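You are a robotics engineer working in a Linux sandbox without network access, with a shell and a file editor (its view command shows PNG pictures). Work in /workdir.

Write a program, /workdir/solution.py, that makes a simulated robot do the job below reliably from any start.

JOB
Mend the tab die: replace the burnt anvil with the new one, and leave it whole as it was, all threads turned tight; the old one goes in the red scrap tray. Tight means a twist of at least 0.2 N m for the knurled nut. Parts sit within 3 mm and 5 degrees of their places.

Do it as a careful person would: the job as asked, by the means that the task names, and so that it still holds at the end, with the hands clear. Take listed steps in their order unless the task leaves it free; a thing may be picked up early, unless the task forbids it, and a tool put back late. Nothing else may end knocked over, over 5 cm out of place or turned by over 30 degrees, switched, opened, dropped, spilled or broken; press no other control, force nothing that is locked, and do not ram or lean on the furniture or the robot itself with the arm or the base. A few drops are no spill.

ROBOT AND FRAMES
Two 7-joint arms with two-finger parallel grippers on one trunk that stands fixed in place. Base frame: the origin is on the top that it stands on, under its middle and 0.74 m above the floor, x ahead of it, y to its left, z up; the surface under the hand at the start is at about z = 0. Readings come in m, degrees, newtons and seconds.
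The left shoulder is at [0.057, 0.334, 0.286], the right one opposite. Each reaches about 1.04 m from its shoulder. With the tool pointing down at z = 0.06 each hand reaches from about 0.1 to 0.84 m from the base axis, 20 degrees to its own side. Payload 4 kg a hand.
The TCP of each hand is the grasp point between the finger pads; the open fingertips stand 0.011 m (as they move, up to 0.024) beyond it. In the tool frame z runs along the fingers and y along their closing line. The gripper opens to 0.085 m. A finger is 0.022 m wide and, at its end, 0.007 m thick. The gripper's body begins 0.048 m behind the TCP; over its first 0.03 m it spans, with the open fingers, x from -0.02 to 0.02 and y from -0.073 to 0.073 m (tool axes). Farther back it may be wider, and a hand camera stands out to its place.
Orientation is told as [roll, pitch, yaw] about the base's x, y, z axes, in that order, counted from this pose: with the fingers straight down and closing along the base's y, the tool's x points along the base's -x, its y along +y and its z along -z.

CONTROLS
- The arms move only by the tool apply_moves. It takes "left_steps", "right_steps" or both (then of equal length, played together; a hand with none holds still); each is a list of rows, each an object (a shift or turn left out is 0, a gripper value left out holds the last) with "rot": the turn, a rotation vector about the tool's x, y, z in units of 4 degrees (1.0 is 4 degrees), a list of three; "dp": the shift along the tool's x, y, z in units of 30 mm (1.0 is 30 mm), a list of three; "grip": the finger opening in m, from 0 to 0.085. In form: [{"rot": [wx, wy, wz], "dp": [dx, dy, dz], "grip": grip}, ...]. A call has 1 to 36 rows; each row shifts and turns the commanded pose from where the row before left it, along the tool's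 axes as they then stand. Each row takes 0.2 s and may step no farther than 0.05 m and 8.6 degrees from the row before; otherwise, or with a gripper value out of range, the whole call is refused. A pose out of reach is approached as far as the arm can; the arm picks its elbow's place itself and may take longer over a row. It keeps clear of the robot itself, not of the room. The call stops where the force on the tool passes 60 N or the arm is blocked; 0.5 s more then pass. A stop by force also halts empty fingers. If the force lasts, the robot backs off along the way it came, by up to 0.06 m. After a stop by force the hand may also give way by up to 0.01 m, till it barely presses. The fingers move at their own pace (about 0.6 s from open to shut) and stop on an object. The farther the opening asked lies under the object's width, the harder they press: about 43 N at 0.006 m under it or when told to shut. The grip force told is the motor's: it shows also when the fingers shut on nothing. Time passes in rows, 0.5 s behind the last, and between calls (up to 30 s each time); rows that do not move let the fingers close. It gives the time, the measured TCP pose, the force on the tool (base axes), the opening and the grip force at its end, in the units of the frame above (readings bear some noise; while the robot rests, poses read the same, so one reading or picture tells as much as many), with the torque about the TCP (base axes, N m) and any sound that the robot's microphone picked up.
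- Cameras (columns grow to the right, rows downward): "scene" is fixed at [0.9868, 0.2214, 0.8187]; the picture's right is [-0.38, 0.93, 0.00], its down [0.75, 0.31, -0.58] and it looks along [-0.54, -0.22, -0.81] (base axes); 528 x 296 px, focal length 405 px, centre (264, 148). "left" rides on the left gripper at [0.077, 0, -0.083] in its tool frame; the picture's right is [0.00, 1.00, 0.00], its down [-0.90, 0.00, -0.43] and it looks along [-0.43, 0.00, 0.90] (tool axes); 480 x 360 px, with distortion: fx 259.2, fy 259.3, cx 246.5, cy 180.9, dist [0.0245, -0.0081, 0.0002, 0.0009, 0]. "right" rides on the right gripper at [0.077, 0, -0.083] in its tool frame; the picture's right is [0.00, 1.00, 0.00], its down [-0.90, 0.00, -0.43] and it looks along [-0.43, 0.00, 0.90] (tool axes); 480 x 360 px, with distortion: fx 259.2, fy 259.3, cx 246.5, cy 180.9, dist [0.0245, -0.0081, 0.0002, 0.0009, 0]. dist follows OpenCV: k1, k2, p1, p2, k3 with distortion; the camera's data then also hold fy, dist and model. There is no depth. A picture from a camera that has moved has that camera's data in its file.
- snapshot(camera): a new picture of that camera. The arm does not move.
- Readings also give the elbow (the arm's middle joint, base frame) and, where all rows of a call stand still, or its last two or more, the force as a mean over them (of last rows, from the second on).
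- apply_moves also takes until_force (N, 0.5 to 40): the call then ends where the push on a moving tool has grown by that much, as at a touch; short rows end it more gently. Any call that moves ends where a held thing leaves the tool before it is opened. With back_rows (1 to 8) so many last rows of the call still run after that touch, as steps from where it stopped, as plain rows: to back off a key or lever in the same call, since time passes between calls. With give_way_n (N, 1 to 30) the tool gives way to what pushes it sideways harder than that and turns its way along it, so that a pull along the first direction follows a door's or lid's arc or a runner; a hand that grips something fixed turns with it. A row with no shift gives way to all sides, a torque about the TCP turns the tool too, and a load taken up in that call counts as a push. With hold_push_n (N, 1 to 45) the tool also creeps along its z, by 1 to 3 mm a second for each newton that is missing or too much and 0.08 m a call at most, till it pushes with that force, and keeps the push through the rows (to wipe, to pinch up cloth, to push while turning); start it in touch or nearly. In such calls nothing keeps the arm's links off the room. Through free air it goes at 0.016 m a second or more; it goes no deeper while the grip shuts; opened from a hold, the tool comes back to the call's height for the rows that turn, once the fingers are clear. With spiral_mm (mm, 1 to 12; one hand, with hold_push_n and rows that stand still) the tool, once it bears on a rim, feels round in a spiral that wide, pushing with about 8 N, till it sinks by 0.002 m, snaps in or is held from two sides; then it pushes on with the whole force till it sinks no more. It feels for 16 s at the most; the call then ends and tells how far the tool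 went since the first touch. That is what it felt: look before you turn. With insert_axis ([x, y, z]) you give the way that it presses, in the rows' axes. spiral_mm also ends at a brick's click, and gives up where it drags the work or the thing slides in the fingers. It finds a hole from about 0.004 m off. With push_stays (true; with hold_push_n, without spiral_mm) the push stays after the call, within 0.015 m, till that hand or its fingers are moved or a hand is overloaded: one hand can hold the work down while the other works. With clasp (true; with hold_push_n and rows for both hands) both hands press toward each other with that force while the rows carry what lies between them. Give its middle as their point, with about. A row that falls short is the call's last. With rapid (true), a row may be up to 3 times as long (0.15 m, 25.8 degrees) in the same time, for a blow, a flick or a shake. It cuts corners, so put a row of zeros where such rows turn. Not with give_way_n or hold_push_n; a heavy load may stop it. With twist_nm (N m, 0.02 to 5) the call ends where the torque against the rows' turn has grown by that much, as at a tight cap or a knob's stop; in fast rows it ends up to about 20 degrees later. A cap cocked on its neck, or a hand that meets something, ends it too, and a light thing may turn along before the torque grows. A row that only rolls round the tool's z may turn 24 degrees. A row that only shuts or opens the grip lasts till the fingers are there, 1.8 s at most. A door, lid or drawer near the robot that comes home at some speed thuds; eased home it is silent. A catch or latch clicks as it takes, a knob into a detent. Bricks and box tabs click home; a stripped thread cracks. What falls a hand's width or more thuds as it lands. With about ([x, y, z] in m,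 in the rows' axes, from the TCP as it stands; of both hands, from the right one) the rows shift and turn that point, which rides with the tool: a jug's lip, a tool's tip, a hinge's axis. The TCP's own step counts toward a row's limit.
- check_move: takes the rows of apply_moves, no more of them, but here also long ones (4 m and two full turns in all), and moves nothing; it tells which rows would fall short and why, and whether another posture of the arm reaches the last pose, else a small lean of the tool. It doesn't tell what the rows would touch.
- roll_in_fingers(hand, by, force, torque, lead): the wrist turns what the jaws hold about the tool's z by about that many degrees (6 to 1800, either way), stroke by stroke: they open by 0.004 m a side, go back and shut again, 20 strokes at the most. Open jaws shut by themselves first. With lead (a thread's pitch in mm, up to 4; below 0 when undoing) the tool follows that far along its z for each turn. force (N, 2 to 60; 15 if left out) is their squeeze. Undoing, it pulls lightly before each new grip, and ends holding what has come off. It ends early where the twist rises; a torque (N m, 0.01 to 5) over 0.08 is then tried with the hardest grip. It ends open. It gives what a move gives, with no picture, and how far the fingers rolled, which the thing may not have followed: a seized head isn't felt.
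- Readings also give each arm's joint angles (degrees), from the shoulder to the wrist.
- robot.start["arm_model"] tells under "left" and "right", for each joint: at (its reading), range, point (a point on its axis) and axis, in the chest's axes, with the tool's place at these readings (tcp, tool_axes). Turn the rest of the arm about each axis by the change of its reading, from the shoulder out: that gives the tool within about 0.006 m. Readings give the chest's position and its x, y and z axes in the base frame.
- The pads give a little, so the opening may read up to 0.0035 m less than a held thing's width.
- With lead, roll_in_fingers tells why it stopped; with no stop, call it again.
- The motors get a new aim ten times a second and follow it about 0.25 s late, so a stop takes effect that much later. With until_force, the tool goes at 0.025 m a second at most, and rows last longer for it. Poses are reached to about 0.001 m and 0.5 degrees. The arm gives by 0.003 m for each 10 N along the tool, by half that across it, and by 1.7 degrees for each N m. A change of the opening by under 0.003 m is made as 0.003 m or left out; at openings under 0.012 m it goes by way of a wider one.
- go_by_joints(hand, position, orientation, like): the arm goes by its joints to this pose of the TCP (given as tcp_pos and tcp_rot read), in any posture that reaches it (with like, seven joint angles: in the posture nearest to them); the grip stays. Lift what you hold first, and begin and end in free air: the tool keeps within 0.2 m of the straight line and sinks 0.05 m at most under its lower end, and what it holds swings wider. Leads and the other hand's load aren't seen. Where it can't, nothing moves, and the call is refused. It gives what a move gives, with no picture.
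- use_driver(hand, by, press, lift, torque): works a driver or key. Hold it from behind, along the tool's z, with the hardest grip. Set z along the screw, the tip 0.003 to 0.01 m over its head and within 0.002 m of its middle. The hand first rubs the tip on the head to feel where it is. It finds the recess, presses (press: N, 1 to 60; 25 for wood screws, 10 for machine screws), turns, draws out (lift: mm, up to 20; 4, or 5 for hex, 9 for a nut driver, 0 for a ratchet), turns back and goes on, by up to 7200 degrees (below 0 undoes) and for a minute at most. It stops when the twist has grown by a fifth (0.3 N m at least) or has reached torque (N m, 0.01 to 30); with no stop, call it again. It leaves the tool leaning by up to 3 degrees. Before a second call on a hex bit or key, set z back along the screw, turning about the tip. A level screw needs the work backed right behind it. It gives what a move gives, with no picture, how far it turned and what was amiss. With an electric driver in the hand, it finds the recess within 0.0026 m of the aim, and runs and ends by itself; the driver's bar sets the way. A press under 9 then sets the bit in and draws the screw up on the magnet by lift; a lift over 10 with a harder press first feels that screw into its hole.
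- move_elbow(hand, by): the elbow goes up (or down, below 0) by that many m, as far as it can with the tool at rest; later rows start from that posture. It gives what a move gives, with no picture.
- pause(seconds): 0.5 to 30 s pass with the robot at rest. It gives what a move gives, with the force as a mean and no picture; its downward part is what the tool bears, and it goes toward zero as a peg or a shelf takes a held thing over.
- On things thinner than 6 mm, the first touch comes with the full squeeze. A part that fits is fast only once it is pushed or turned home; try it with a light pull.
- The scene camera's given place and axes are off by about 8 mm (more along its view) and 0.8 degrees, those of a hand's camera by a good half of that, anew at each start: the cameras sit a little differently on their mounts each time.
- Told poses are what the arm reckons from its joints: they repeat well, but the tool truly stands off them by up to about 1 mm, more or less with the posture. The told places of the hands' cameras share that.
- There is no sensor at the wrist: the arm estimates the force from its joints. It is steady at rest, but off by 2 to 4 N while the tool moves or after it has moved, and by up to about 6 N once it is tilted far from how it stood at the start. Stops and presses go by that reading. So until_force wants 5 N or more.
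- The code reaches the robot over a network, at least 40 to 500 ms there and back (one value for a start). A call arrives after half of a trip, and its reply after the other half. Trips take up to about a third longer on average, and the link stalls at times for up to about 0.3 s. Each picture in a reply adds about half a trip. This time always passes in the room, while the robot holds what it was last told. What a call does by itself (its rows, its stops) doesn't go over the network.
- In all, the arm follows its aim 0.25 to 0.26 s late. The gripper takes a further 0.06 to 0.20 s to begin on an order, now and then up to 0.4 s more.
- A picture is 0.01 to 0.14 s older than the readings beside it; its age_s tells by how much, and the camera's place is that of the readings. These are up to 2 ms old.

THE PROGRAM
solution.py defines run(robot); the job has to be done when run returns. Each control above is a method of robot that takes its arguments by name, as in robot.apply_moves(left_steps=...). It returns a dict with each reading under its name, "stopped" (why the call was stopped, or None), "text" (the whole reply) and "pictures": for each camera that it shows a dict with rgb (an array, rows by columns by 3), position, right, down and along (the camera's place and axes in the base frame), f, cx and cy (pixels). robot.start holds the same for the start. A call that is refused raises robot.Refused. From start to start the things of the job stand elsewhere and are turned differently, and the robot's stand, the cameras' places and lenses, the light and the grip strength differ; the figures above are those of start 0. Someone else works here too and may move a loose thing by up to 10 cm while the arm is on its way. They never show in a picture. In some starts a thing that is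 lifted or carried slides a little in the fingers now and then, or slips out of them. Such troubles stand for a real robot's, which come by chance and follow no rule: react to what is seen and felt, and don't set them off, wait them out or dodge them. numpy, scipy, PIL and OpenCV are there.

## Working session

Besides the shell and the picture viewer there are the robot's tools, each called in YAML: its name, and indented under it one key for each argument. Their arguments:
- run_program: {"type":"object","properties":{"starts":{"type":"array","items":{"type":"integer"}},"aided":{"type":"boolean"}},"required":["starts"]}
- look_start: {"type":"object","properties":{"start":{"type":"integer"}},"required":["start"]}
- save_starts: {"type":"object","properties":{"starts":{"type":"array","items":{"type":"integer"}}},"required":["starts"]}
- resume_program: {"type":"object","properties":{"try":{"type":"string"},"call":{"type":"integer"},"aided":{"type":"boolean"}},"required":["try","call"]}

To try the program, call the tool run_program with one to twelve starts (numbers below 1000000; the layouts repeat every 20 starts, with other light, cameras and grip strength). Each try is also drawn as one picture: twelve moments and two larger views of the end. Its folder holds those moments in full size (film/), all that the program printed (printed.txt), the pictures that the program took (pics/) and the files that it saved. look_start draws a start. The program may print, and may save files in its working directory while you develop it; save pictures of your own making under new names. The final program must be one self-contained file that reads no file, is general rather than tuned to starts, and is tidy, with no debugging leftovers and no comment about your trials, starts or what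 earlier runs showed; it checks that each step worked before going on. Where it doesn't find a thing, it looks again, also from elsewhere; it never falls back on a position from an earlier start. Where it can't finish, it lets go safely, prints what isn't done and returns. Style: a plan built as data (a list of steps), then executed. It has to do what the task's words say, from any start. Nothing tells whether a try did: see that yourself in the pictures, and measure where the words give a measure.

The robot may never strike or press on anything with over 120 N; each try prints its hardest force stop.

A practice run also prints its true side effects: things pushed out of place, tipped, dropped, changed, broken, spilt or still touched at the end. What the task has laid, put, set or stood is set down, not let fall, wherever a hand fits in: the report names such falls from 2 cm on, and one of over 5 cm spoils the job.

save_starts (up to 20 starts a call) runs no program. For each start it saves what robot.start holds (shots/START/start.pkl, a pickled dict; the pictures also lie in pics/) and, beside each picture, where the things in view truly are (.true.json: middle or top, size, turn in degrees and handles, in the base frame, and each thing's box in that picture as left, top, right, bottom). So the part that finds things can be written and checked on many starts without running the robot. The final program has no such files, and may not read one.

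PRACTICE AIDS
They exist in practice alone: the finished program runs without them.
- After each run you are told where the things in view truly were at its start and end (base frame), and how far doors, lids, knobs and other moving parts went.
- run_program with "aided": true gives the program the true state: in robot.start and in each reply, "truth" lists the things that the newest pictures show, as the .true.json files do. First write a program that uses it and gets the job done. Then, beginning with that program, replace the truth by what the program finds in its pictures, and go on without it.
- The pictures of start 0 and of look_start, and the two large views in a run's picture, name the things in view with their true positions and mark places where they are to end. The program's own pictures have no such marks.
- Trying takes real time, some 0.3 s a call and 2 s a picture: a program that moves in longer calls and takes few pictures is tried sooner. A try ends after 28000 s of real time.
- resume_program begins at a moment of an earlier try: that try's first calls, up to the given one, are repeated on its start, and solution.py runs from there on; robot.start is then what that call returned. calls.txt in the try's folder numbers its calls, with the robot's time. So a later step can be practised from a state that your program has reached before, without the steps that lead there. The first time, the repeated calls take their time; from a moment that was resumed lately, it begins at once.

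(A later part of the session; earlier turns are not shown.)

```bash
cd /workdir && ls && wc -l src/*.py && cat build.sh && cat src/10_base.py src/20_shapes.py
```

```text
build.sh
dev
pics
runs
shots
solution.py
src
start0
v
   97 src/10_base.py
  189 src/20_shapes.py
  466 src/30_vision.py
  157 src/40_arm.py
  116 src/50_bench.py
   75 src/55_grasps.py
  594 src/60_job.py
   49 src/70_plan.py
 1743 total
#!/bin/bash
cd /workdir; cat src/*.py > solution.py
for f in "$@"; do cat dev/$f.py >> solution.py; done
python -m py_compile solution.py && rm -rf __pycache__ && wc -l solution.py
"""Mend the tab die: take it apart, swap the burnt anvil for the new one, and rebuild it.

One hand does the work. Its camera finds each part by matching the part's shape to the
pictures, and each step is checked by sight or feel. The list of steps is PLAN, at the end.
"""

import collections
import contextlib
import dataclasses
import functools
import itertools
import math

import cv2
import numpy as np
from scipy.optimize import least_squares
from scipy.spatial.transform import Rotation

MM = 0.001
UP = np.array([0.0, 0.0, 1.0])


class Trouble(Exception):
    """A step cannot be completed."""


class OutOfReach(Trouble):
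    """The hand cannot get to a pose."""


# ---------------------------------------------------------------------------
# Poses: 4x4 matrices, lengths in metres, angles in degrees
# ---------------------------------------------------------------------------

def pose(xyz=(0, 0, 0), turn=(0, 0, 0)):
    """A pose from a position and a rotation vector."""
    matrix = np.eye(4)
    matrix[:3, :3] = cv2.Rodrigues(np.radians(np.asarray(turn, float)))[0]
    matrix[:3, 3] = xyz
    return matrix


def shift(x=0.0, y=0.0, z=0.0):
    return pose((x, y, z))


def spin(x=0.0, y=0.0, z=0.0):
    return pose(turn=(x, y, z))


def inverse(matrix):
    result = np.eye(4)
    result[:3, :3] = matrix[:3, :3].T
    result[:3, 3] = -matrix[:3, :3].T @ matrix[:3, 3]
    return result


def transform(matrix, points):
    return np.asarray(points, float) @ matrix[:3, :3].T + matrix[:3, 3]


def place_of(matrix):
    return matrix[:3, 3].copy()


def turn_of(matrix):
    return Rotation.from_matrix(matrix[:3, :3]).as_rotvec(degrees=True)


def yaw_of(matrix):
    return math.degrees(math.atan2(matrix[1, 0], matrix[0, 0]))


def tilt_of(matrix):
    return math.degrees(math.acos(np.clip(matrix[2, 2], -1, 1)))


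def norm(vector):
    return float(np.linalg.norm(vector))


def unit(vectors):
    return vectors / np.maximum(np.linalg.norm(vectors, axis=-1, keepdims=True), 1e-12)


def wrap(angle):
    return (angle + 180) % 360 - 180


def apart(a, b):
    """Distance and angle between two poses."""
    return norm(a[:3, 3] - b[:3, 3]), norm(turn_of(inverse(a) @ b))


DOWN = spin(y=180)
UPRIGHT, UPSIDE_DOWN = (spin(),), (spin(x=180),)
ON_END, ON_SIDE = (spin(y=90), spin(y=-90)), (spin(x=90), spin(x=-90))


# ---------------------------------------------------------------------------
# Shapes of the die, its parts and the hand (sizes in mm)
# ---------------------------------------------------------------------------

class Shape:
    """Boxes (x0, x1, y0, y1, z0, z1) and upright rods (x, y, radius, z0, z1).

    Slots (x0, x1, y0, y1, z) and rings (x, y, radius, z) are outlines on a top face or, at
    height 0, on the underside. The first box or rod is the body. Rough rods only take up
    room: their edges are not looked for.
    """

    def __init__(self, boxes=(), rods=(), slots=(), rings=(), rough_rods=()):
        self.boxes = np.reshape(boxes, (-1, 3, 2)) * MM
        self.rods = np.reshape([*rods, *rough_rods], (-1, 5)) * MM
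        self.solids = [np.array(list(itertools.product(*box))) for box in self.boxes]
        self.solids += [np.vstack([[x, y, z] + r * circle(24) for z in (z0, z1)])
                        for x, y, r, z0, z1 in self.rods]
        self.corners = np.vstack(self.solids)
        self.middle = self.solids[0].mean(0)

        edges = [np.zeros((0, 12))]
        for box in self.boxes:
            edges += box_edges(box)
        for rod in self.rods[:len(rods)]:
            edges += rod_edges(*rod)
        for x0, x1, y0, y1, z in np.reshape(slots, (-1, 5)) * MM:
            corners = np.array([[x0, y0, z], [x1, y0, z], [x1, y1, z], [x0, y1, z]])
            face = UP if z else -UP
            edges += [line_edge(a, b, face, face) for a, b in zip(corners, np.roll(corners, 1, 0))]
        for x, y, r, z in np.reshape(rings, (-1, 4)) * MM:
            edges.append(round_edge([x, y, z], r, UP if z else -UP, flat=True))
        self.points, self.tangents, self.face_a, self.face_b = np.hsplit(np.vstack(edges), 4)
        bend = (self.face_a * self.face_b).sum(1)
        self.smooth = (bend > 0.5) & (bend < 0.999)

    def hides(self, points, eye, grow=-0.3 * MM):
        """Which of the points the shape hides from the eye (all in its own frame)."""
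        ray = eye - points
        ray[np.abs(ray) < 1e-9] = 1e-9
        hidden = np.zeros(len(points), bool)
        for box in self.boxes:
            ends = np.stack([(box[:, 0] - grow - points) / ray, (box[:, 1] + grow - points) / ray])
            hidden |= np.maximum(ends.min(0).max(1), 0) < np.minimum(ends.max(0).min(1), 1)
        for x, y, r, z0, z1 in self.rods:
            offset, flat = points[:, :2] - [x, y], ray[:, :2]
            a, b = (flat * flat).sum(1), (offset * flat).sum(1)
            root = np.sqrt(np.maximum(b * b - a * ((offset * offset).sum(1) - (r + grow) ** 2), 0))
            ends = (np.array([[z0 - grow], [z1 + grow]]) - points[:, 2]) / ray[:, 2]
            enter = np.maximum((-b - root) / a, ends.min(0))
            leave = np.minimum((-b + root) / a, ends.max(0))
            hidden |= np.maximum(enter, 0) < np.minimum(leave, 1)
        return hidden

    @functools.lru_cache(maxsize=None)
    def skin(self, spacing=4 * MM):
        """Points spread over the surface."""
        def steps(low, high):
            return np.linspace(low, high, 2 + int((high - low) / spacing))

        points = []
        for box in self.boxes:
            grid = np.stack(np.meshgrid(*(steps(*span) for span in box)), -1).reshape(-1, 3)
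            points.append(grid[((grid == box[:, 0]) | (grid == box[:, 1])).any(1)])
        for x, y, radius, z0, z1 in self.rods:
            hoops = [(radius, z) for z in steps(z0, z1)] + list(itertools.product(steps(0, radius)[:-1], (z0, z1)))
            points += [[x, y, z] + r * circle(1 + int(2 * math.pi * r / spacing)) for r, z in hoops]
        return np.vstack(points)


def circle(count):
    angles = np.linspace(0, 2 * math.pi, count, endpoint=False)
    return np.stack([np.cos(angles), np.sin(angles), 0 * angles], 1)


def line_edge(a, b, face_a, face_b):
    """Samples of a straight edge: point, tangent and the normals of its two faces."""
    tangent = unit(b - a)
    count = int(np.clip(norm(b - a) / (1.5 * MM), 4, 40))
    points = np.linspace(a + tangent * MM, b - tangent * MM, count)
    return np.hstack([points, np.tile(np.r_[tangent, face_a, face_b], (count, 1))])


def round_edge(middle, radius, face, flat=False):
    out = circle(max(16, int(4 * radius / MM)))
    face = np.broadcast_to(face, out.shape)
    return np.hstack([middle + radius * out, np.cross(UP, out), face, face if flat else out])


def rod_edges(x, y, radius, z0, z1):
    """The two rims, and smooth edges along the rod, which show only where they are its outline."""
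    facets = circle(24)
    edges = [round_edge([x, y, z0], radius, -UP), round_edge([x, y, z1], radius, UP)]
    for a, b in zip(facets, np.roll(facets, 1, 0)):
        foot = [x, y, 0] + radius * unit(a + b)
        edges.append(line_edge(foot + z0 * UP, foot + z1 * UP, a, b))
    return edges


def box_edges(box):
    axes, edges = np.eye(3), []
    for along, i, j in ((0, 1, 2), (1, 2, 0), (2, 0, 1)):
        for side_i, side_j in itertools.product((0, 1), repeat=2):
            foot = axes[i] * box[i, side_i] + axes[j] * box[j, side_j]
            a, b = foot + np.outer(box[along], axes[along])
            edges.append(line_edge(a, b, axes[i] * (2 * side_i - 1), axes[j] * (2 * side_j - 1)))
    return edges


def tip_length(gap):
    """How far the fingertips stand beyond the TCP."""
    return 0.024 - 0.013 * ((gap - 0.01) / 0.075) ** 2


@functools.lru_cache(maxsize=None)
def finger_shape(gap_mm):
    half, tip = gap_mm / 2, tip_length(gap_mm * MM) / MM
    links = [(11, half, half + 7, tip - 38, tip),
             (11.5, half + 7, half + 13, tip - 45, tip - 6),
             (19, half + 1, half + 22, tip - 60, tip - 39),
             (20, half / 2, min(half + 45, 74), tip - 75, tip - 52),
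             (20, 0, 74, -95, -55)]
    return Shape([(-x, x, *sorted((side * y0, side * y1)), z0, z1)
                  for x, y0, y1, z0, z1 in links for side in (1, -1)])


WRIST = Shape([(-40, 40, -45, 45, -140, -75), (40, 100, -48, 48, -125, -72), (-48, 48, -48, 48, -350, -140)])


def hand_points(gap):
    """Points on the fingers, the camera and the wrist, in the tool's frame."""
    return np.vstack([finger_shape(round(gap / MM)).skin(), WRIST.skin(10 * MM)])


@dataclasses.dataclass(eq=False)
class Part:
    name: str
    shape: Shape
    colour: str = "grey"
    seat: tuple = (0, 0, 0)     # where its origin sits in the die's frame
    width: float = 0            # between the fingers, which close along its y
    depth: float = 0            # the fingertips' height over its origin
    repeat: int = 360           # it looks the same after this turn about its z
    stances: tuple = UPRIGHT    # how it is likely to lie on the table
    tipping: float = 0          # let go at this tilt about its x, it tips upright

    def handle(self, turn):
        """The tool's pose in the part's frame for setting it into the die."""
        return shift(z=self.depth * MM + tip_length(self.width * MM)) @ spin(z=turn) @ DOWN


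def anvil(name, colour):
    return Part(name, Shape([(-7, 7, -10, 10, 0, 16), (-4, 4, -6, 6, 16, 27.5)]), colour,
                width=12, depth=17.5, repeat=180, stances=UPRIGHT + ON_END[:1] + ON_SIDE[:1] + UPSIDE_DOWN)


BASE = Part("die base", Shape([(-78, 78, -42, 51, 0, 20.5), (-22, 22, -14, 14, 20.5, 32)]), "blue")
POSTS = Part("stud, pillars and clamps", Shape(
    boxes=[(-14, 14, 23.5, 44, 20.5, 39.5), (78, 100, -12, 12, 0, 5), (-100, -78, -12, 12, 0, 5)],
    rough_rods=[(x, -18, r, 20, top) for x in (-54, 54) for r, top in ((12, 61), (6, 98.5))]
    + [(0, 33, 3, 40, 57)]))
BAR = Part("stop bar", Shape([(-68, 68, -11, 11, 0, 14)]),
           "red", seat=(0, -18, 89), width=22, depth=2, repeat=180, stances=UPRIGHT + ON_SIDE[:1], tipping=48)
SOCKETS = Part("sockets in the bar's underside", Shape(rods=[(x, 0, 6.2, 0, 0.1) for x in (-54, 54)]))
SHOE = Part("upper shoe", Shape(
    boxes=[(-72, 72, -24, 24, 12.5, 26), (-22, 22, 2, 22, 10, 12.5)]
    + [(x - 4.3, x + 4.3, 6, 18, 2, 10) for x in (-11, 11)],
    rods=[(x, -6, 10, 0, 13) for x in (-54, 54)],
    rings=[(x, -6, 6.3, 26) for x in (-54, 54)]),
    "grey", seat=(0, -12, 60), width=48, depth=13.5, tipping=33,
    stances=UPRIGHT + (spin(x=57.5),) + ON_SIDE + ON_END + UPSIDE_DOWN)
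NUT = Part("knurled nut", Shape(
    rods=[(0, 0, 12.7, 5.6, 14), (0, 0, 7.5, 0, 5.6)], rings=[(0, 0, 3.1, z) for z in (0, 14)]),
    "gold", seat=(0, 33, 48), width=26, depth=3, repeat=5, stances=UPRIGHT + ON_END[:1] + UPSIDE_DOWN)
KEEPER = Part("keeper plate", Shape(
    boxes=[(-26, 26, -30.5, 30.5, 0, 8)],
    slots=[(x - 4.7, x + 4.7, -22.2, -8.8, z) for x in (-11, 11) for z in (0, 8)],
    rings=[(0, 17.5, 3.4, z) for z in (0, 8)]),
    "beige", seat=(0, 15.5, 40), width=61, depth=2, tipping=48)
NEW, SOUND, BURNT = anvil("new anvil", "grey"), anvil("sound anvil", "grey"), anvil("burnt anvil", "scorched")
POCKETS = ((-11, 0, 24), (11, 0, 24))
TRAY = Part("scrap tray", Shape(
    [(-50, 50, -38, 38, 0, 4)]
    + [(*sorted((side * 49, side * 55)), -42, 42, 4, 30) for side in (1, -1)]
    + [(-55, 55, *sorted((side * 37, side * 42)), 4, 30) for side in (1, -1)]),
    "red", repeat=180)
TRAY_INSIDE = Part("inside of the tray", Shape([(-47, 47, -35, 35, 4, 24)]))
```

```bash
cd /workdir && cat src/30_vision.py
```

```text
# ---------------------------------------------------------------------------
# Seeing: colour regions find a thing roughly, its edges give the exact pose.
# A "thing" is a pair of a part and its pose.
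# ---------------------------------------------------------------------------

HAND_CAMERA = shift(0.0769, 0, -0.0835) @ spin(y=-25.5) @ spin(z=90)


class View:
    """One picture, with the pose of its camera and its pixels sorted by colour."""

    def __init__(self, picture, gap=None, mount=None, table_tint=None):
        self.lens = picture
        axes = np.stack([picture[key] for key in ("right", "down", "along")], 1)
        told = pose(picture["position"], Rotation.from_matrix(axes).as_rotvec(degrees=True))
        self.told, self.camera = told, told if mount is None else told @ mount
        self.tool = told @ inverse(HAND_CAMERA)
        self.fingers = [] if gap is None else [(Part("fingers", finger_shape(round(gap / MM))), self.tool)]
        rgb = np.asarray(picture["rgb"], np.float32)
        self.image = cv2.GaussianBlur(rgb, (0, 0), 0.6)
        self.size = np.array(rgb.shape[1::-1])

        soft = cv2.GaussianBlur(rgb, (0, 0), 0.8) + 8
        tint = np.log(soft[..., :1] / soft[..., [2, 1]])
        bluish = (tint[..., 0] <= min(-0.2, np.percentile(tint[..., 0], 30)) + 0.05) & (soft[..., 2] > 60)
        self.table_tint = np.median(tint[bluish], 0) if table_tint is None else table_tint
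        warm, reddish = np.moveaxis(tint - self.table_tint, 2, 0)
        table = (np.abs(warm) < 0.1) & (np.abs(reddish) < 0.07)
        self.brightness = np.median(soft[table].mean(1)) if table.sum() > 500 else 140.0
        self.light = soft.mean(2) / self.brightness
        pale = (warm > 0.18) & (reddish > 0.05) & (reddish < 0.7) & (self.light > 0.45)
        black = (self.light < 0.62) & (warm > 0.12) & (reddish > 0.05) & (reddish < 0.8)
        brown = (warm > 0.78) & (warm < 1.25) & (reddish > 0.38) & (reddish < 0.6)
        self.colours = {"table": table & (self.light > 0.45), "red": reddish > 0.7, "pale": pale,
                        "grey": pale & (warm < 0.62), "beige": pale & (warm > 0.35) & (warm < 1.0),
                        "gold": (warm > 0.7) & (reddish > 0.05) & (reddish < 0.75), "scorched": black | brown,
                        "dark": (self.light < 0.5) & (reddish < 0.7) | brown, "glare": pale & (rgb.min(2) > 195),
                        "brass": (warm > 0.7) & (reddish > 0.05)}

    def project(self, points, camera=None):
        """Pixels of points of the base frame."""
        local = transform(inverse(self.camera if camera is None else camera), points)
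        x, y = (local[..., :2] / np.maximum(local[..., 2:], 5 * MM)).T
        k1, k2, p1, p2, k3 = self.lens.get("dist", np.zeros(5))
        r = np.minimum(x * x + y * y, 3)
        scale = 1 + k1 * r + k2 * r ** 2 + k3 * r ** 3
        u = x * scale + 2 * p1 * x * y + p2 * (r + 2 * x * x)
        v = y * scale + 2 * p2 * x * y + p1 * (r + 2 * y * y)
        return np.stack([self.lens["cx"] - 0.5 + self.lens["f"] * u,
                         self.lens["cy"] - 0.5 + self.lens.get("fy", self.lens["f"]) * v], -1)

    def on_plane(self, pixel, height):
        """The point at this height that a pixel shows."""
        eye, aim = place_of(self.camera), np.array(pixel, float)
        for _ in range(3):
            ray = self.camera[:3, :3] @ np.r_[(aim - [self.lens["cx"], self.lens["cy"]]) / self.lens["f"], 1]
            point = eye + ray * (height - eye[2]) / min(ray[2], -0.05)
            aim += pixel - self.project(point)
        return point

    def outlines(self, part, where, above=-1.0):
        solids = [transform(where, solid) for solid in part.shape.solids]
        return [self.project(solid) for solid in solids
                if solid[:, 2].max() > above and transform(inverse(self.camera), solid)[:, 2].min() > 2 * MM]

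    def mirrors(self, part, where):
        """The outlines of those faces of the polished shoe in which the camera sees the table."""
        corners = transform(where, part.shape.solids[0]).reshape(2, 2, 2, 3)
        for axis, side in itertools.product(range(3), (0, 1)):
            face, normal = corners.take(side, axis).reshape(4, 3), where[:3, axis] * (2 * side - 1)
            sight = unit(face.mean(0) - place_of(self.camera))
            if sight @ normal < 0 and sight[2] - 2 * (sight @ normal) * normal[2] < 0.25:
                yield self.project(face)

    def fittings(self, part, where):
        """The outlines of the brass fittings under the shoe, if the camera sees that side."""
        below = transform(inverse(where), place_of(self.camera))[2] < 0
        return self.outlines(part, where)[1:] if below else []

    def cover(self, things, grow=0, corner=(0, 0), size=None, above=-1.0):
        """The pixels that the things take up, in the picture or in a window of it."""
        outlines = [outline for thing in things for outline in self.outlines(*thing, above)]
        mask = painted(outlines, corner, self.size if size is None else size)
        return (cv2.dilate(mask, disc(grow)) if grow else mask) > 0

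    def area(self, things):
        """How many pixels the things take up, also beyond the picture's border."""
        return self.cover(things, 0, -self.size, 3 * self.size).sum()

    def masked(self, others, above=-1.0):
        """The pixels of the fingers and of those pieces of other things that reach above a height."""
        return self.cover(self.fingers, 4) | self.cover(others, 3, above=above)

    def lookalikes(self, part, others):
        """The pixels of the fingers and of those other things that can be mistaken for a part."""
        if part.colour in ("red", "gold"):
            return self.masked([thing for thing in others if thing[0].colour == part.colour])
        unlike = (BASE, BAR, TRAY) if part is SHOE else (BASE,)
        return self.masked([thing for thing in others if thing[0] not in unlike])

    def likeness(self, things, hidden, masked, search=0):
        """The best of the likenesses, and the shift in pixels at which it is found."""
        _, best, _, at = cv2.minMaxLoc(self.likenesses(things, hidden, masked, search))
        return best, np.array(at, float) - search

    def likenesses(self, things, hidden, masked, search):
        """How well the things' colours fit the picture, for each shift of up to `search` pixels.

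        The last thing is in front. Hidden pixels do not count inside the things, masked ones
        not around them. A perfect fit that is wholly in sight scores 1.
        """
        outlines = [outline for thing in things for outline in self.outlines(*thing)]
        if not outlines or np.ptp(np.vstack(outlines), axis=0).max() > 3 * self.size.max():
            return np.full((2 * search + 1,) * 2, -1, np.float32)
        low, high = np.vstack(outlines).min(0), np.vstack(outlines).max(0)
        rim = int(np.clip(0.1 * (high - low).min(), 3, 8))
        corner, size = low.astype(int) - rim - 2, (high - low).astype(int) + 2 * rim + 6
        window = functools.partial(crop, corner=corner - search, size=size + 2 * search)
        seen, open_ground, table, glare = map(window, (~hidden, ~masked, self.colours["table"], self.colours["glare"]))
        groups = {colour: [thing for thing in things if thing[0].colour == colour]
                  for colour in dict.fromkeys(part.colour for part, _ in reversed(things))}
        score, taken = 0, np.zeros(size[::-1], bool)
        for colour, group in groups.items():
            inside = self.cover(group, 0, corner, size) & ~taken
            around = cv2.dilate(inside.astype(np.uint8), disc(rim)) > cv2.dilate(inside.astype(np.uint8), disc(1))
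            taken |= inside
            fitting = window(self.colours[colour])
            credit = np.maximum(fitting, 0.6 * glare) if colour == "gold" else fitting
            plain = 1.3 * credit - 0.7 * table - 0.3
            score += mean_under(seen * plain, inside)
            score -= mean_under(open_ground * fitting, around)
            if group[0][0] is SHOE:
                brass = painted(self.fittings(*group[0]), corner, size) & inside
                mirror = painted(self.mirrors(*group[0]), corner, size) & inside & ~brass
                for patch, worth in ((brass, window(self.colours["brass"]) + 0.3 * fitting - 0.5 * table),
                                     (mirror, 0.45 + 0.55 * fitting)):
                    score += mean_under(seen * (worth - plain), patch) * patch.sum() / max(inside.sum(), 1)
        return score / len(groups)

    def blobs(self, colour, masked):
        """Middle, area and extent of the regions of one colour."""
        mask = cv2.morphologyEx((self.colours[colour] & ~masked).astype(np.uint8), cv2.MORPH_OPEN, disc(1))
        _, _, stats, middles = cv2.connectedComponentsWithStats(mask)
        return [(middle, stat[4], stat[2:4].max()) for middle, stat in zip(middles[1:], stats[1:]) if stat[4] >= 12]

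    def share(self, colour, points, masked):
        """Which share of the points that are in sight has this colour (None if too few are)."""
        u, v = np.round(self.project(points)).astype(int).T
        inside = (u >= 0) & (v >= 0) & (u < self.size[0]) & (v < self.size[1])
        u, v = u[inside], v[inside]
        seen = self.colours[colour][v, u][~masked[v, u]]
        return seen.mean() if len(seen) >= 0.15 * len(points) else None

    def edges(self, things, others, reach, colour=None):
        """The visible edge points of the things, and the nearest edge in the picture for each.

        With a colour, only the things' outline is matched, to the border of that colour.
        """
        eye, rows = place_of(self.camera), []
        for part, where in things:
            shape = part.shape
            points, sight = transform(where, shape.points), transform(inverse(where), eye) - shape.points
            facing = [(sight * face).sum(1) > 0 for face in (shape.face_a, shape.face_b)]
            underside = np.minimum(shape.face_a @ where[2, :3], shape.face_b @ where[2, :3]) < -0.5
            row = np.c_[points, shape.tangents @ where[:3, :3].T, np.where(underside, 0.4, 1.0)]
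            rows.append(row[np.where(shape.smooth | bool(colour), facing[0] ^ facing[1], facing[0] | facing[1])])
        rows = np.vstack(rows)
        for part, where in [*things, *others, *self.fingers]:
            back, grow = inverse(where), 0.6 * MM if part.name == "fingers" else -0.3 * MM
            rows = rows[~part.shape.hides(transform(back, rows[:, :3]), transform(back, eye), grow)]
        pixels = self.project(rows[:, :3])
        inside = ((pixels > 3) & (pixels < self.size - 4)).all(1)
        rows, pixels = rows[inside], pixels[inside]
        normals = unit(self.project(rows[:, :3] + 0.1 * MM * rows[:, 3:6]) - pixels)[:, ::-1] * [1, -1]
        image = self.image * (140 / self.brightness)
        if colour:
            image = cv2.GaussianBlur(self.colours[colour].astype(np.float32) * 100, (0, 0), 0.8)
        offsets, strengths = nearest_edges(image, pixels, normals, reach)
        return Edges(rows[:, :3], pixels + normals * offsets[:, None], normals,
                     rows[:, 6], np.clip((strengths - 3) / 14, 0, 1))


@dataclasses.dataclass
class Edges:
    points: np.ndarray
    pixels: np.ndarray
    normals: np.ndarray
    weights: np.ndarray
    strengths: np.ndarray

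    def errors(self, pixels):
        return ((pixels - self.pixels) * self.normals).sum(1)


def disc(radius):
    return cv2.getStructuringElement(cv2.MORPH_ELLIPSE, (2 * radius + 1, 2 * radius + 1))


def painted(outlines, corner, size):
    """A window of a picture with the outlines filled in."""
    mask = np.zeros(size[::-1], np.uint8)
    for outline in outlines:
        hull = cv2.convexHull(np.round(np.clip(outline - corner, -9999, 9999) * 16).astype(np.int32))
        cv2.fillConvexPoly(mask, hull, 1, shift=4)
    return mask


def crop(mask, corner, size):
    """A window of a mask, with zeros where it lies outside."""
    move = np.float32([[1, 0, -corner[0]], [0, 1, -corner[1]]])
    return cv2.warpAffine(mask.astype(np.uint8), move, tuple(map(int, size)), flags=cv2.INTER_NEAREST)


def mean_under(values, stencil):
    """The mean of the values under a stencil, for each place of the stencil."""
    stencil = (stencil / max(stencil.sum(), 1)).astype(np.float32)
    return cv2.matchTemplate(values.astype(np.float32), stencil, cv2.TM_CCORR)


def nearest_edges(image, pixels, normals, reach):
    """Along each normal, the offset and the strength of the most likely edge."""
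    if not len(pixels):
        return np.zeros(0), np.zeros(0)
    steps = np.arange(-reach - 1, reach + 1.01, 0.5)
    line = pixels[:, None] + normals[:, None] * steps[:, None]
    along = (normals[:, ::-1] * [1, -1])[:, None]
    profile = np.mean([cv2.remap(image, (line + side * along).astype(np.float32), None, cv2.INTER_CUBIC,
                                 borderMode=cv2.BORDER_REPLICATE) for side in (-1.2, 0, 1.2)], 0)
    slope = np.linalg.norm(np.atleast_3d(profile[:, 2:] - profile[:, :-2]), axis=2)
    before, here, after, steps = slope[:, :-2], slope[:, 1:-1], slope[:, 2:], steps[2:-2]
    merit = np.sqrt(here) * np.exp(-0.75 * (steps / reach) ** 2) * (here >= before) * (here >= after)
    best = np.arange(len(pixels)), merit.argmax(1)
    bend = np.minimum(before[best] - 2 * here[best] + after[best], -1e-6)
    offsets = steps[best[1]] + np.clip(0.25 * (before[best] - after[best]) / bend, -0.5, 0.5)
    return offsets, here[best] * (merit[best] > 0)


def fit(views, things, axes, reaches, others=(), frame=None, colour=None, remount=False):
    """Move the things as one until their edges lie on those in the pictures.

    `axes` names the free shifts (xyz) and turns (XYZ) in the axes of `frame`. With `remount`,
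    the camera's seat on the hand is corrected as well. Gives the moved things and the share
    of their edges that is borne out.
    """
    free = ["xyzXYZ".index(axis) for axis in axes] + list(range(6, 12)) * remount
    for reach in reaches:
        found = [view.edges(things, others, reach, colour) for view in views]
        pivot = np.eye(4) if frame is None else frame.copy()
        pivot[:3, 3] = transform(things[-1][1], things[-1][0].shape.middle)

        def changes(values):
            full = np.zeros(12)
            full[free] = values
            return pivot @ pose(full[:3] * MM, full[3:6]) @ inverse(pivot), pose(full[6:9] * MM, full[9:])

        def errors(values):
            move, mount = changes(values)
            return np.concatenate([edges.errors(view.project(transform(move, edges.points), view.camera @ mount))
                                   for view, edges in zip(views, found)])

        weights, strengths = (np.concatenate([getattr(edges, key) for edges in found])
                              for key in ("weights", "strengths"))
        values = least_squares(lambda x: np.r_[errors(x) * weights * strengths, 0.05 * x], np.zeros(len(free)),
                               loss="cauchy", f_scale=max(0.3, reach / 5), max_nfev=10).x
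        support = (weights * strengths ** 0.5) @ np.exp(-errors(values) ** 2) / max(weights.sum(), 30)
        move, mount = changes(values)
        things = [(part, move @ where) for part, where in things]
        for view in views:
            view.camera = view.camera @ mount
    return things, support


def resting(part, turn, xy, floor=0.0):
    """The pose of a part that is turned so and rests on a level floor with its middle over xy."""
    middle = transform(turn, part.shape.middle)
    lowest = transform(turn, part.shape.corners)[:, 2].min()
    return shift(xy[0] - middle[0], xy[1] - middle[1], floor - lowest) @ turn


def sightings(view, part, others, possible, floor=0.0, company=()):
    """Likely poses of a part from its colour, as (likeness, pose), the best first, at `possible` places.

    `company` lists things that go with the part, posed in its frame.
    """
    masked, found = view.lookalikes(part, others), []
    repeat = 360 if company else part.repeat
    least, most = 0.12 if part is SHOE else 0.25, 8 if company else 3

    def slid(where, offset):
        middle = transform(where, part.shape.middle)
        return shift(*(view.on_plane(view.project(middle) + offset, middle[2]) - middle)) @ where

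    def likeness(where, search):
        things = [(mate, where @ offset) for mate, offset in company] + [(part, where)]
        return view.likeness(things, masked, masked, search)

    for pixel, area, extent in view.blobs(part.colour, masked):
        for stance in UPRIGHT if company else part.stances:
            height = np.ptp(transform(stance, part.shape.corners)[:, 2]) * (0.8 if part is SHOE else 0.5)
            xy = view.on_plane(pixel, floor + height)[:2]
            expected = view.cover([(part, resting(part, stance, xy, floor))]).sum()
            if not possible(xy) or not least < area / (expected + 1) < most:
                continue
            search = int(0.15 * extent + 0.5 * abs(area ** 0.5 - expected ** 0.5)) + 2
            for yaw in range(0, repeat if stance[2, 2] ** 2 > 0.5 else 360, 10):
                where = resting(part, spin(z=yaw) @ stance, xy, floor)
                score, offset = likeness(where, search)
                found.append((score, slid(where, offset)))
    best = []
    for _, where in sorted(found, key=lambda item: -item[0])[:24]:
        tries = [resting(part, spin(z=yaw) @ where, transform(where, part.shape.middle), floor) for yaw in (-3, 0, 3)]
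        score, offset, where = max(((*likeness(where, 3), where) for where in tries), key=lambda item: item[0])
        best.append((score, slid(where, offset)))
    return sorted(best, key=lambda item: -item[0])


def all_turns(part, step):
    """Turns spread evenly, about `step` degrees apart, over all the ways that a part can lie."""
    count = int(4 * math.pi / math.radians(step) ** 2)
    tilts = np.degrees(np.arccos(np.linspace(1, -1, count)))
    return [spin(z=137.5 * index) @ spin(y=tilt) @ spin(z=yaw)
            for index, tilt in enumerate(tilts) for yaw in range(0, part.repeat, step)]


def tumbled(views, part, others, near):
    """Likely poses of a part that may lie any way up and at any height, as (likeness, pose).

    The shoe is larger than all that looks like it, so it is also looked for in front of such things.
    """
    masks = [view.lookalikes(part, others) for view in views]
    hidden = [view.masked([]) for view in views] if part is SHOE else masks
    for step, spread, spacing in ((30, 0.048, 0.004), (20, 0.016, 0.002)):
        grid = near + np.array(list(itertools.product(np.arange(-spread, spread + MM, spacing), repeat=3)))
        grid, found = grid[(grid[:, 2] > 0) & (grid[:, 2] < 0.12)], []
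        shifts = [np.clip(view.project(grid) - view.project(near), -120, 120).round().astype(int) for view in views]
        for turn in all_turns(part, step):
            centred, total = turn @ shift(*-part.shape.middle), 0
            for view, inside, around, pixels in zip(views, hidden, masks, shifts):
                search = int(np.abs(pixels).max())
                scores = view.likenesses([(part, shift(*near) @ centred)], inside, around, search)
                total += scores[pixels[:, 1] + search, pixels[:, 0] + search] / len(views)
            total[grid[:, 2] + transform(centred, part.shape.corners)[:, 2].min() < -0.008] = -1
            found.append((total.max(), shift(*grid[total.argmax()]) @ centred))
        score, best = max(found, key=lambda item: item[0])
        if score < 0.15:
            return []
        near = transform(best, part.shape.middle)
    return found


def seated(part, die):
    return die @ shift(*np.multiply(part.seat, MM))


def whole_die(die):
    return [(part, seated(part, die)) for part in (BASE, POSTS, KEEPER, NUT, SHOE, BAR)]


def spot_die(view):
    """The rough pose of the assembled die in one picture, with its likeness."""
    to_die = inverse(seated(BAR, np.eye(4)))
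    company = [(Part(part.name, part.shape, "pale"), seated(part, to_die)) for part in (KEEPER, NUT, SHOE)]
    found = sightings(view, BAR, [], lambda xy: norm(xy) < 1.2, floor=BAR.seat[2] * MM, company=company)
    return (found[0][0], found[0][1] @ to_die) if found else (0.0, None)


def calibrate(views, die):
    """The die's exact pose and the camera's true seat, from views all round the die."""
    things = whole_die(die)
    bar = fit(views, things[-1:], "xyZ", (20, 10, 5), colour="red", remount=True)[0][0][1]
    things, support = fit(views, whole_die(bar @ inverse(seated(BAR, np.eye(4)))), "xyZ", (4, 2.5, 1.5, 1.5),
                          remount=True)
    return things[0][1], inverse(views[0].told) @ views[0].camera, support


def judge(views, part, where, others, axes, reaches=(4, 2, 1.5), frame=None):
    """Fit a part from this first guess; gives its score (about 1 at best) and its pose."""
    things, support = fit(views, [(part, where)], axes, reaches, others, frame)
    top, likeness = transform(things[0][1], part.shape.corners)[:, 2].max(), []
    for view in views:
        hidden = view.masked(others, top - 3 * MM)
        in_sight = (view.cover(things) & ~hidden).sum() / max(view.area(things), 1)
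        likeness.append(view.likeness(things, hidden, view.masked(others))[0] / max(in_sight, 0.4))
    return (support + np.mean(likeness)) / 2, things[0][1]


def sunk(part, where, others):
    """How deep a part at this pose would be sunk in the table or in the body of another thing."""
    skin = transform(where, part.shape.skin())
    depths = [-skin[:, 2].min()]
    for other, place in others:
        points = transform(inverse(place), skin)
        depths += [np.minimum(points - box[:, 0], box[:, 1] - points).min(1).max() for box in other.shape.boxes[:1]]
    return max(depths)


def right_side_up(views, part, where, last):
    """Of the two poses in which a flat part has this outline, the likelier one.

    The bar's sockets tell its sides apart. The keeper looks the same from both, and is taken
    to have turned as little as may be since it was last seen.
    """
    def evidence(where):
        if part is KEEPER:
            return where[:3, 2] @ last[:3, 2]
        return sum((view.edges([(SOCKETS, where)], [(part, where)], 2).strengths - 0.5).sum() for view in views)

    return max(where, where @ shift(z=2 * part.shape.middle[2]) @ spin(y=180), key=evidence)


def nudged(part, where):
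    """Poses round a pose, shifted along each of the part's axes and turned about each."""
    middle = shift(*part.shape.middle)
    sizes = np.clip(np.ptp(part.shape.corners, axis=0) / 6, 3 * MM, 8 * MM)
    nudges = [pose(xyz=step) for step in np.diag(sizes)] + [pose(turn=step) for step in 14 * np.eye(3)]
    return [where @ middle @ move @ inverse(middle) for nudge in nudges for move in (nudge, inverse(nudge))]


def locate(views, part, others, near, likely):
    """The pose of a part that is near a place, whichever way it lies; None if the views do not show it.

    `likely` lists poses that are worth a try, the last known first.
    """
    def close(place):
        return norm(place[:2] - near[:2]) < 0.06

    def best(starts, axes, reaches):
        found = [judge(views, part, where, others, axes, reaches)
                 for where in starts if close(transform(where, part.shape.middle))]
        return max(((score - 40 * max(sunk(part, where, others) - 2 * MM, 0), where) for score, where in found),
                   key=lambda item: item[0], default=(0, None))

    seen = [item for view in views for item in sightings(view, part, others, close)]
    score, where = best(likely + distinct(seen, part), "xyZ", (4, 2, 1.5))
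    if part is not TRAY:
        starts = likely + ([] if where is None else [where])
        if score < 0.66:
            starts += distinct(tumbled(views, part, others, near), part)
        free_score, free = best(starts, "xyzXYZ", (8, 4, 2, 1.5))
        while score < 0.66 and free_score > 0.3:
            better, nearby = best(nudged(part, free), "xyzXYZ", (6, 3, 1.5))
            if better < free_score + 0.01:
                break
            free_score, free = better, nearby
        if free_score > max(score + 0.05, 0.55) and not (score > 0.5 and same_pose(part, free, where, 2 * MM, 3)):
            score, where = free_score, free
    if score <= 0.5:
        return None
    return right_side_up(views, part, where, likely[0]) if part in (BAR, KEEPER) else where


def distinct(found, part):
    """The best few poses of the (score, pose) pairs, without those that are just the same again."""
    kept = []
    for _, where in sorted(found, key=lambda item: -item[0]):
        if len(kept) < 14 and not any(same_pose(part, where, other, 6 * MM, 14) for other in kept):
            kept.append(where)
    return kept


def same_pose(part, a, b, distance, angle):
    change = inverse(a) @ b
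    return (norm(place_of(change)) < distance and tilt_of(change) < angle
            and abs(math.remainder(yaw_of(change), part.repeat)) < angle)
```

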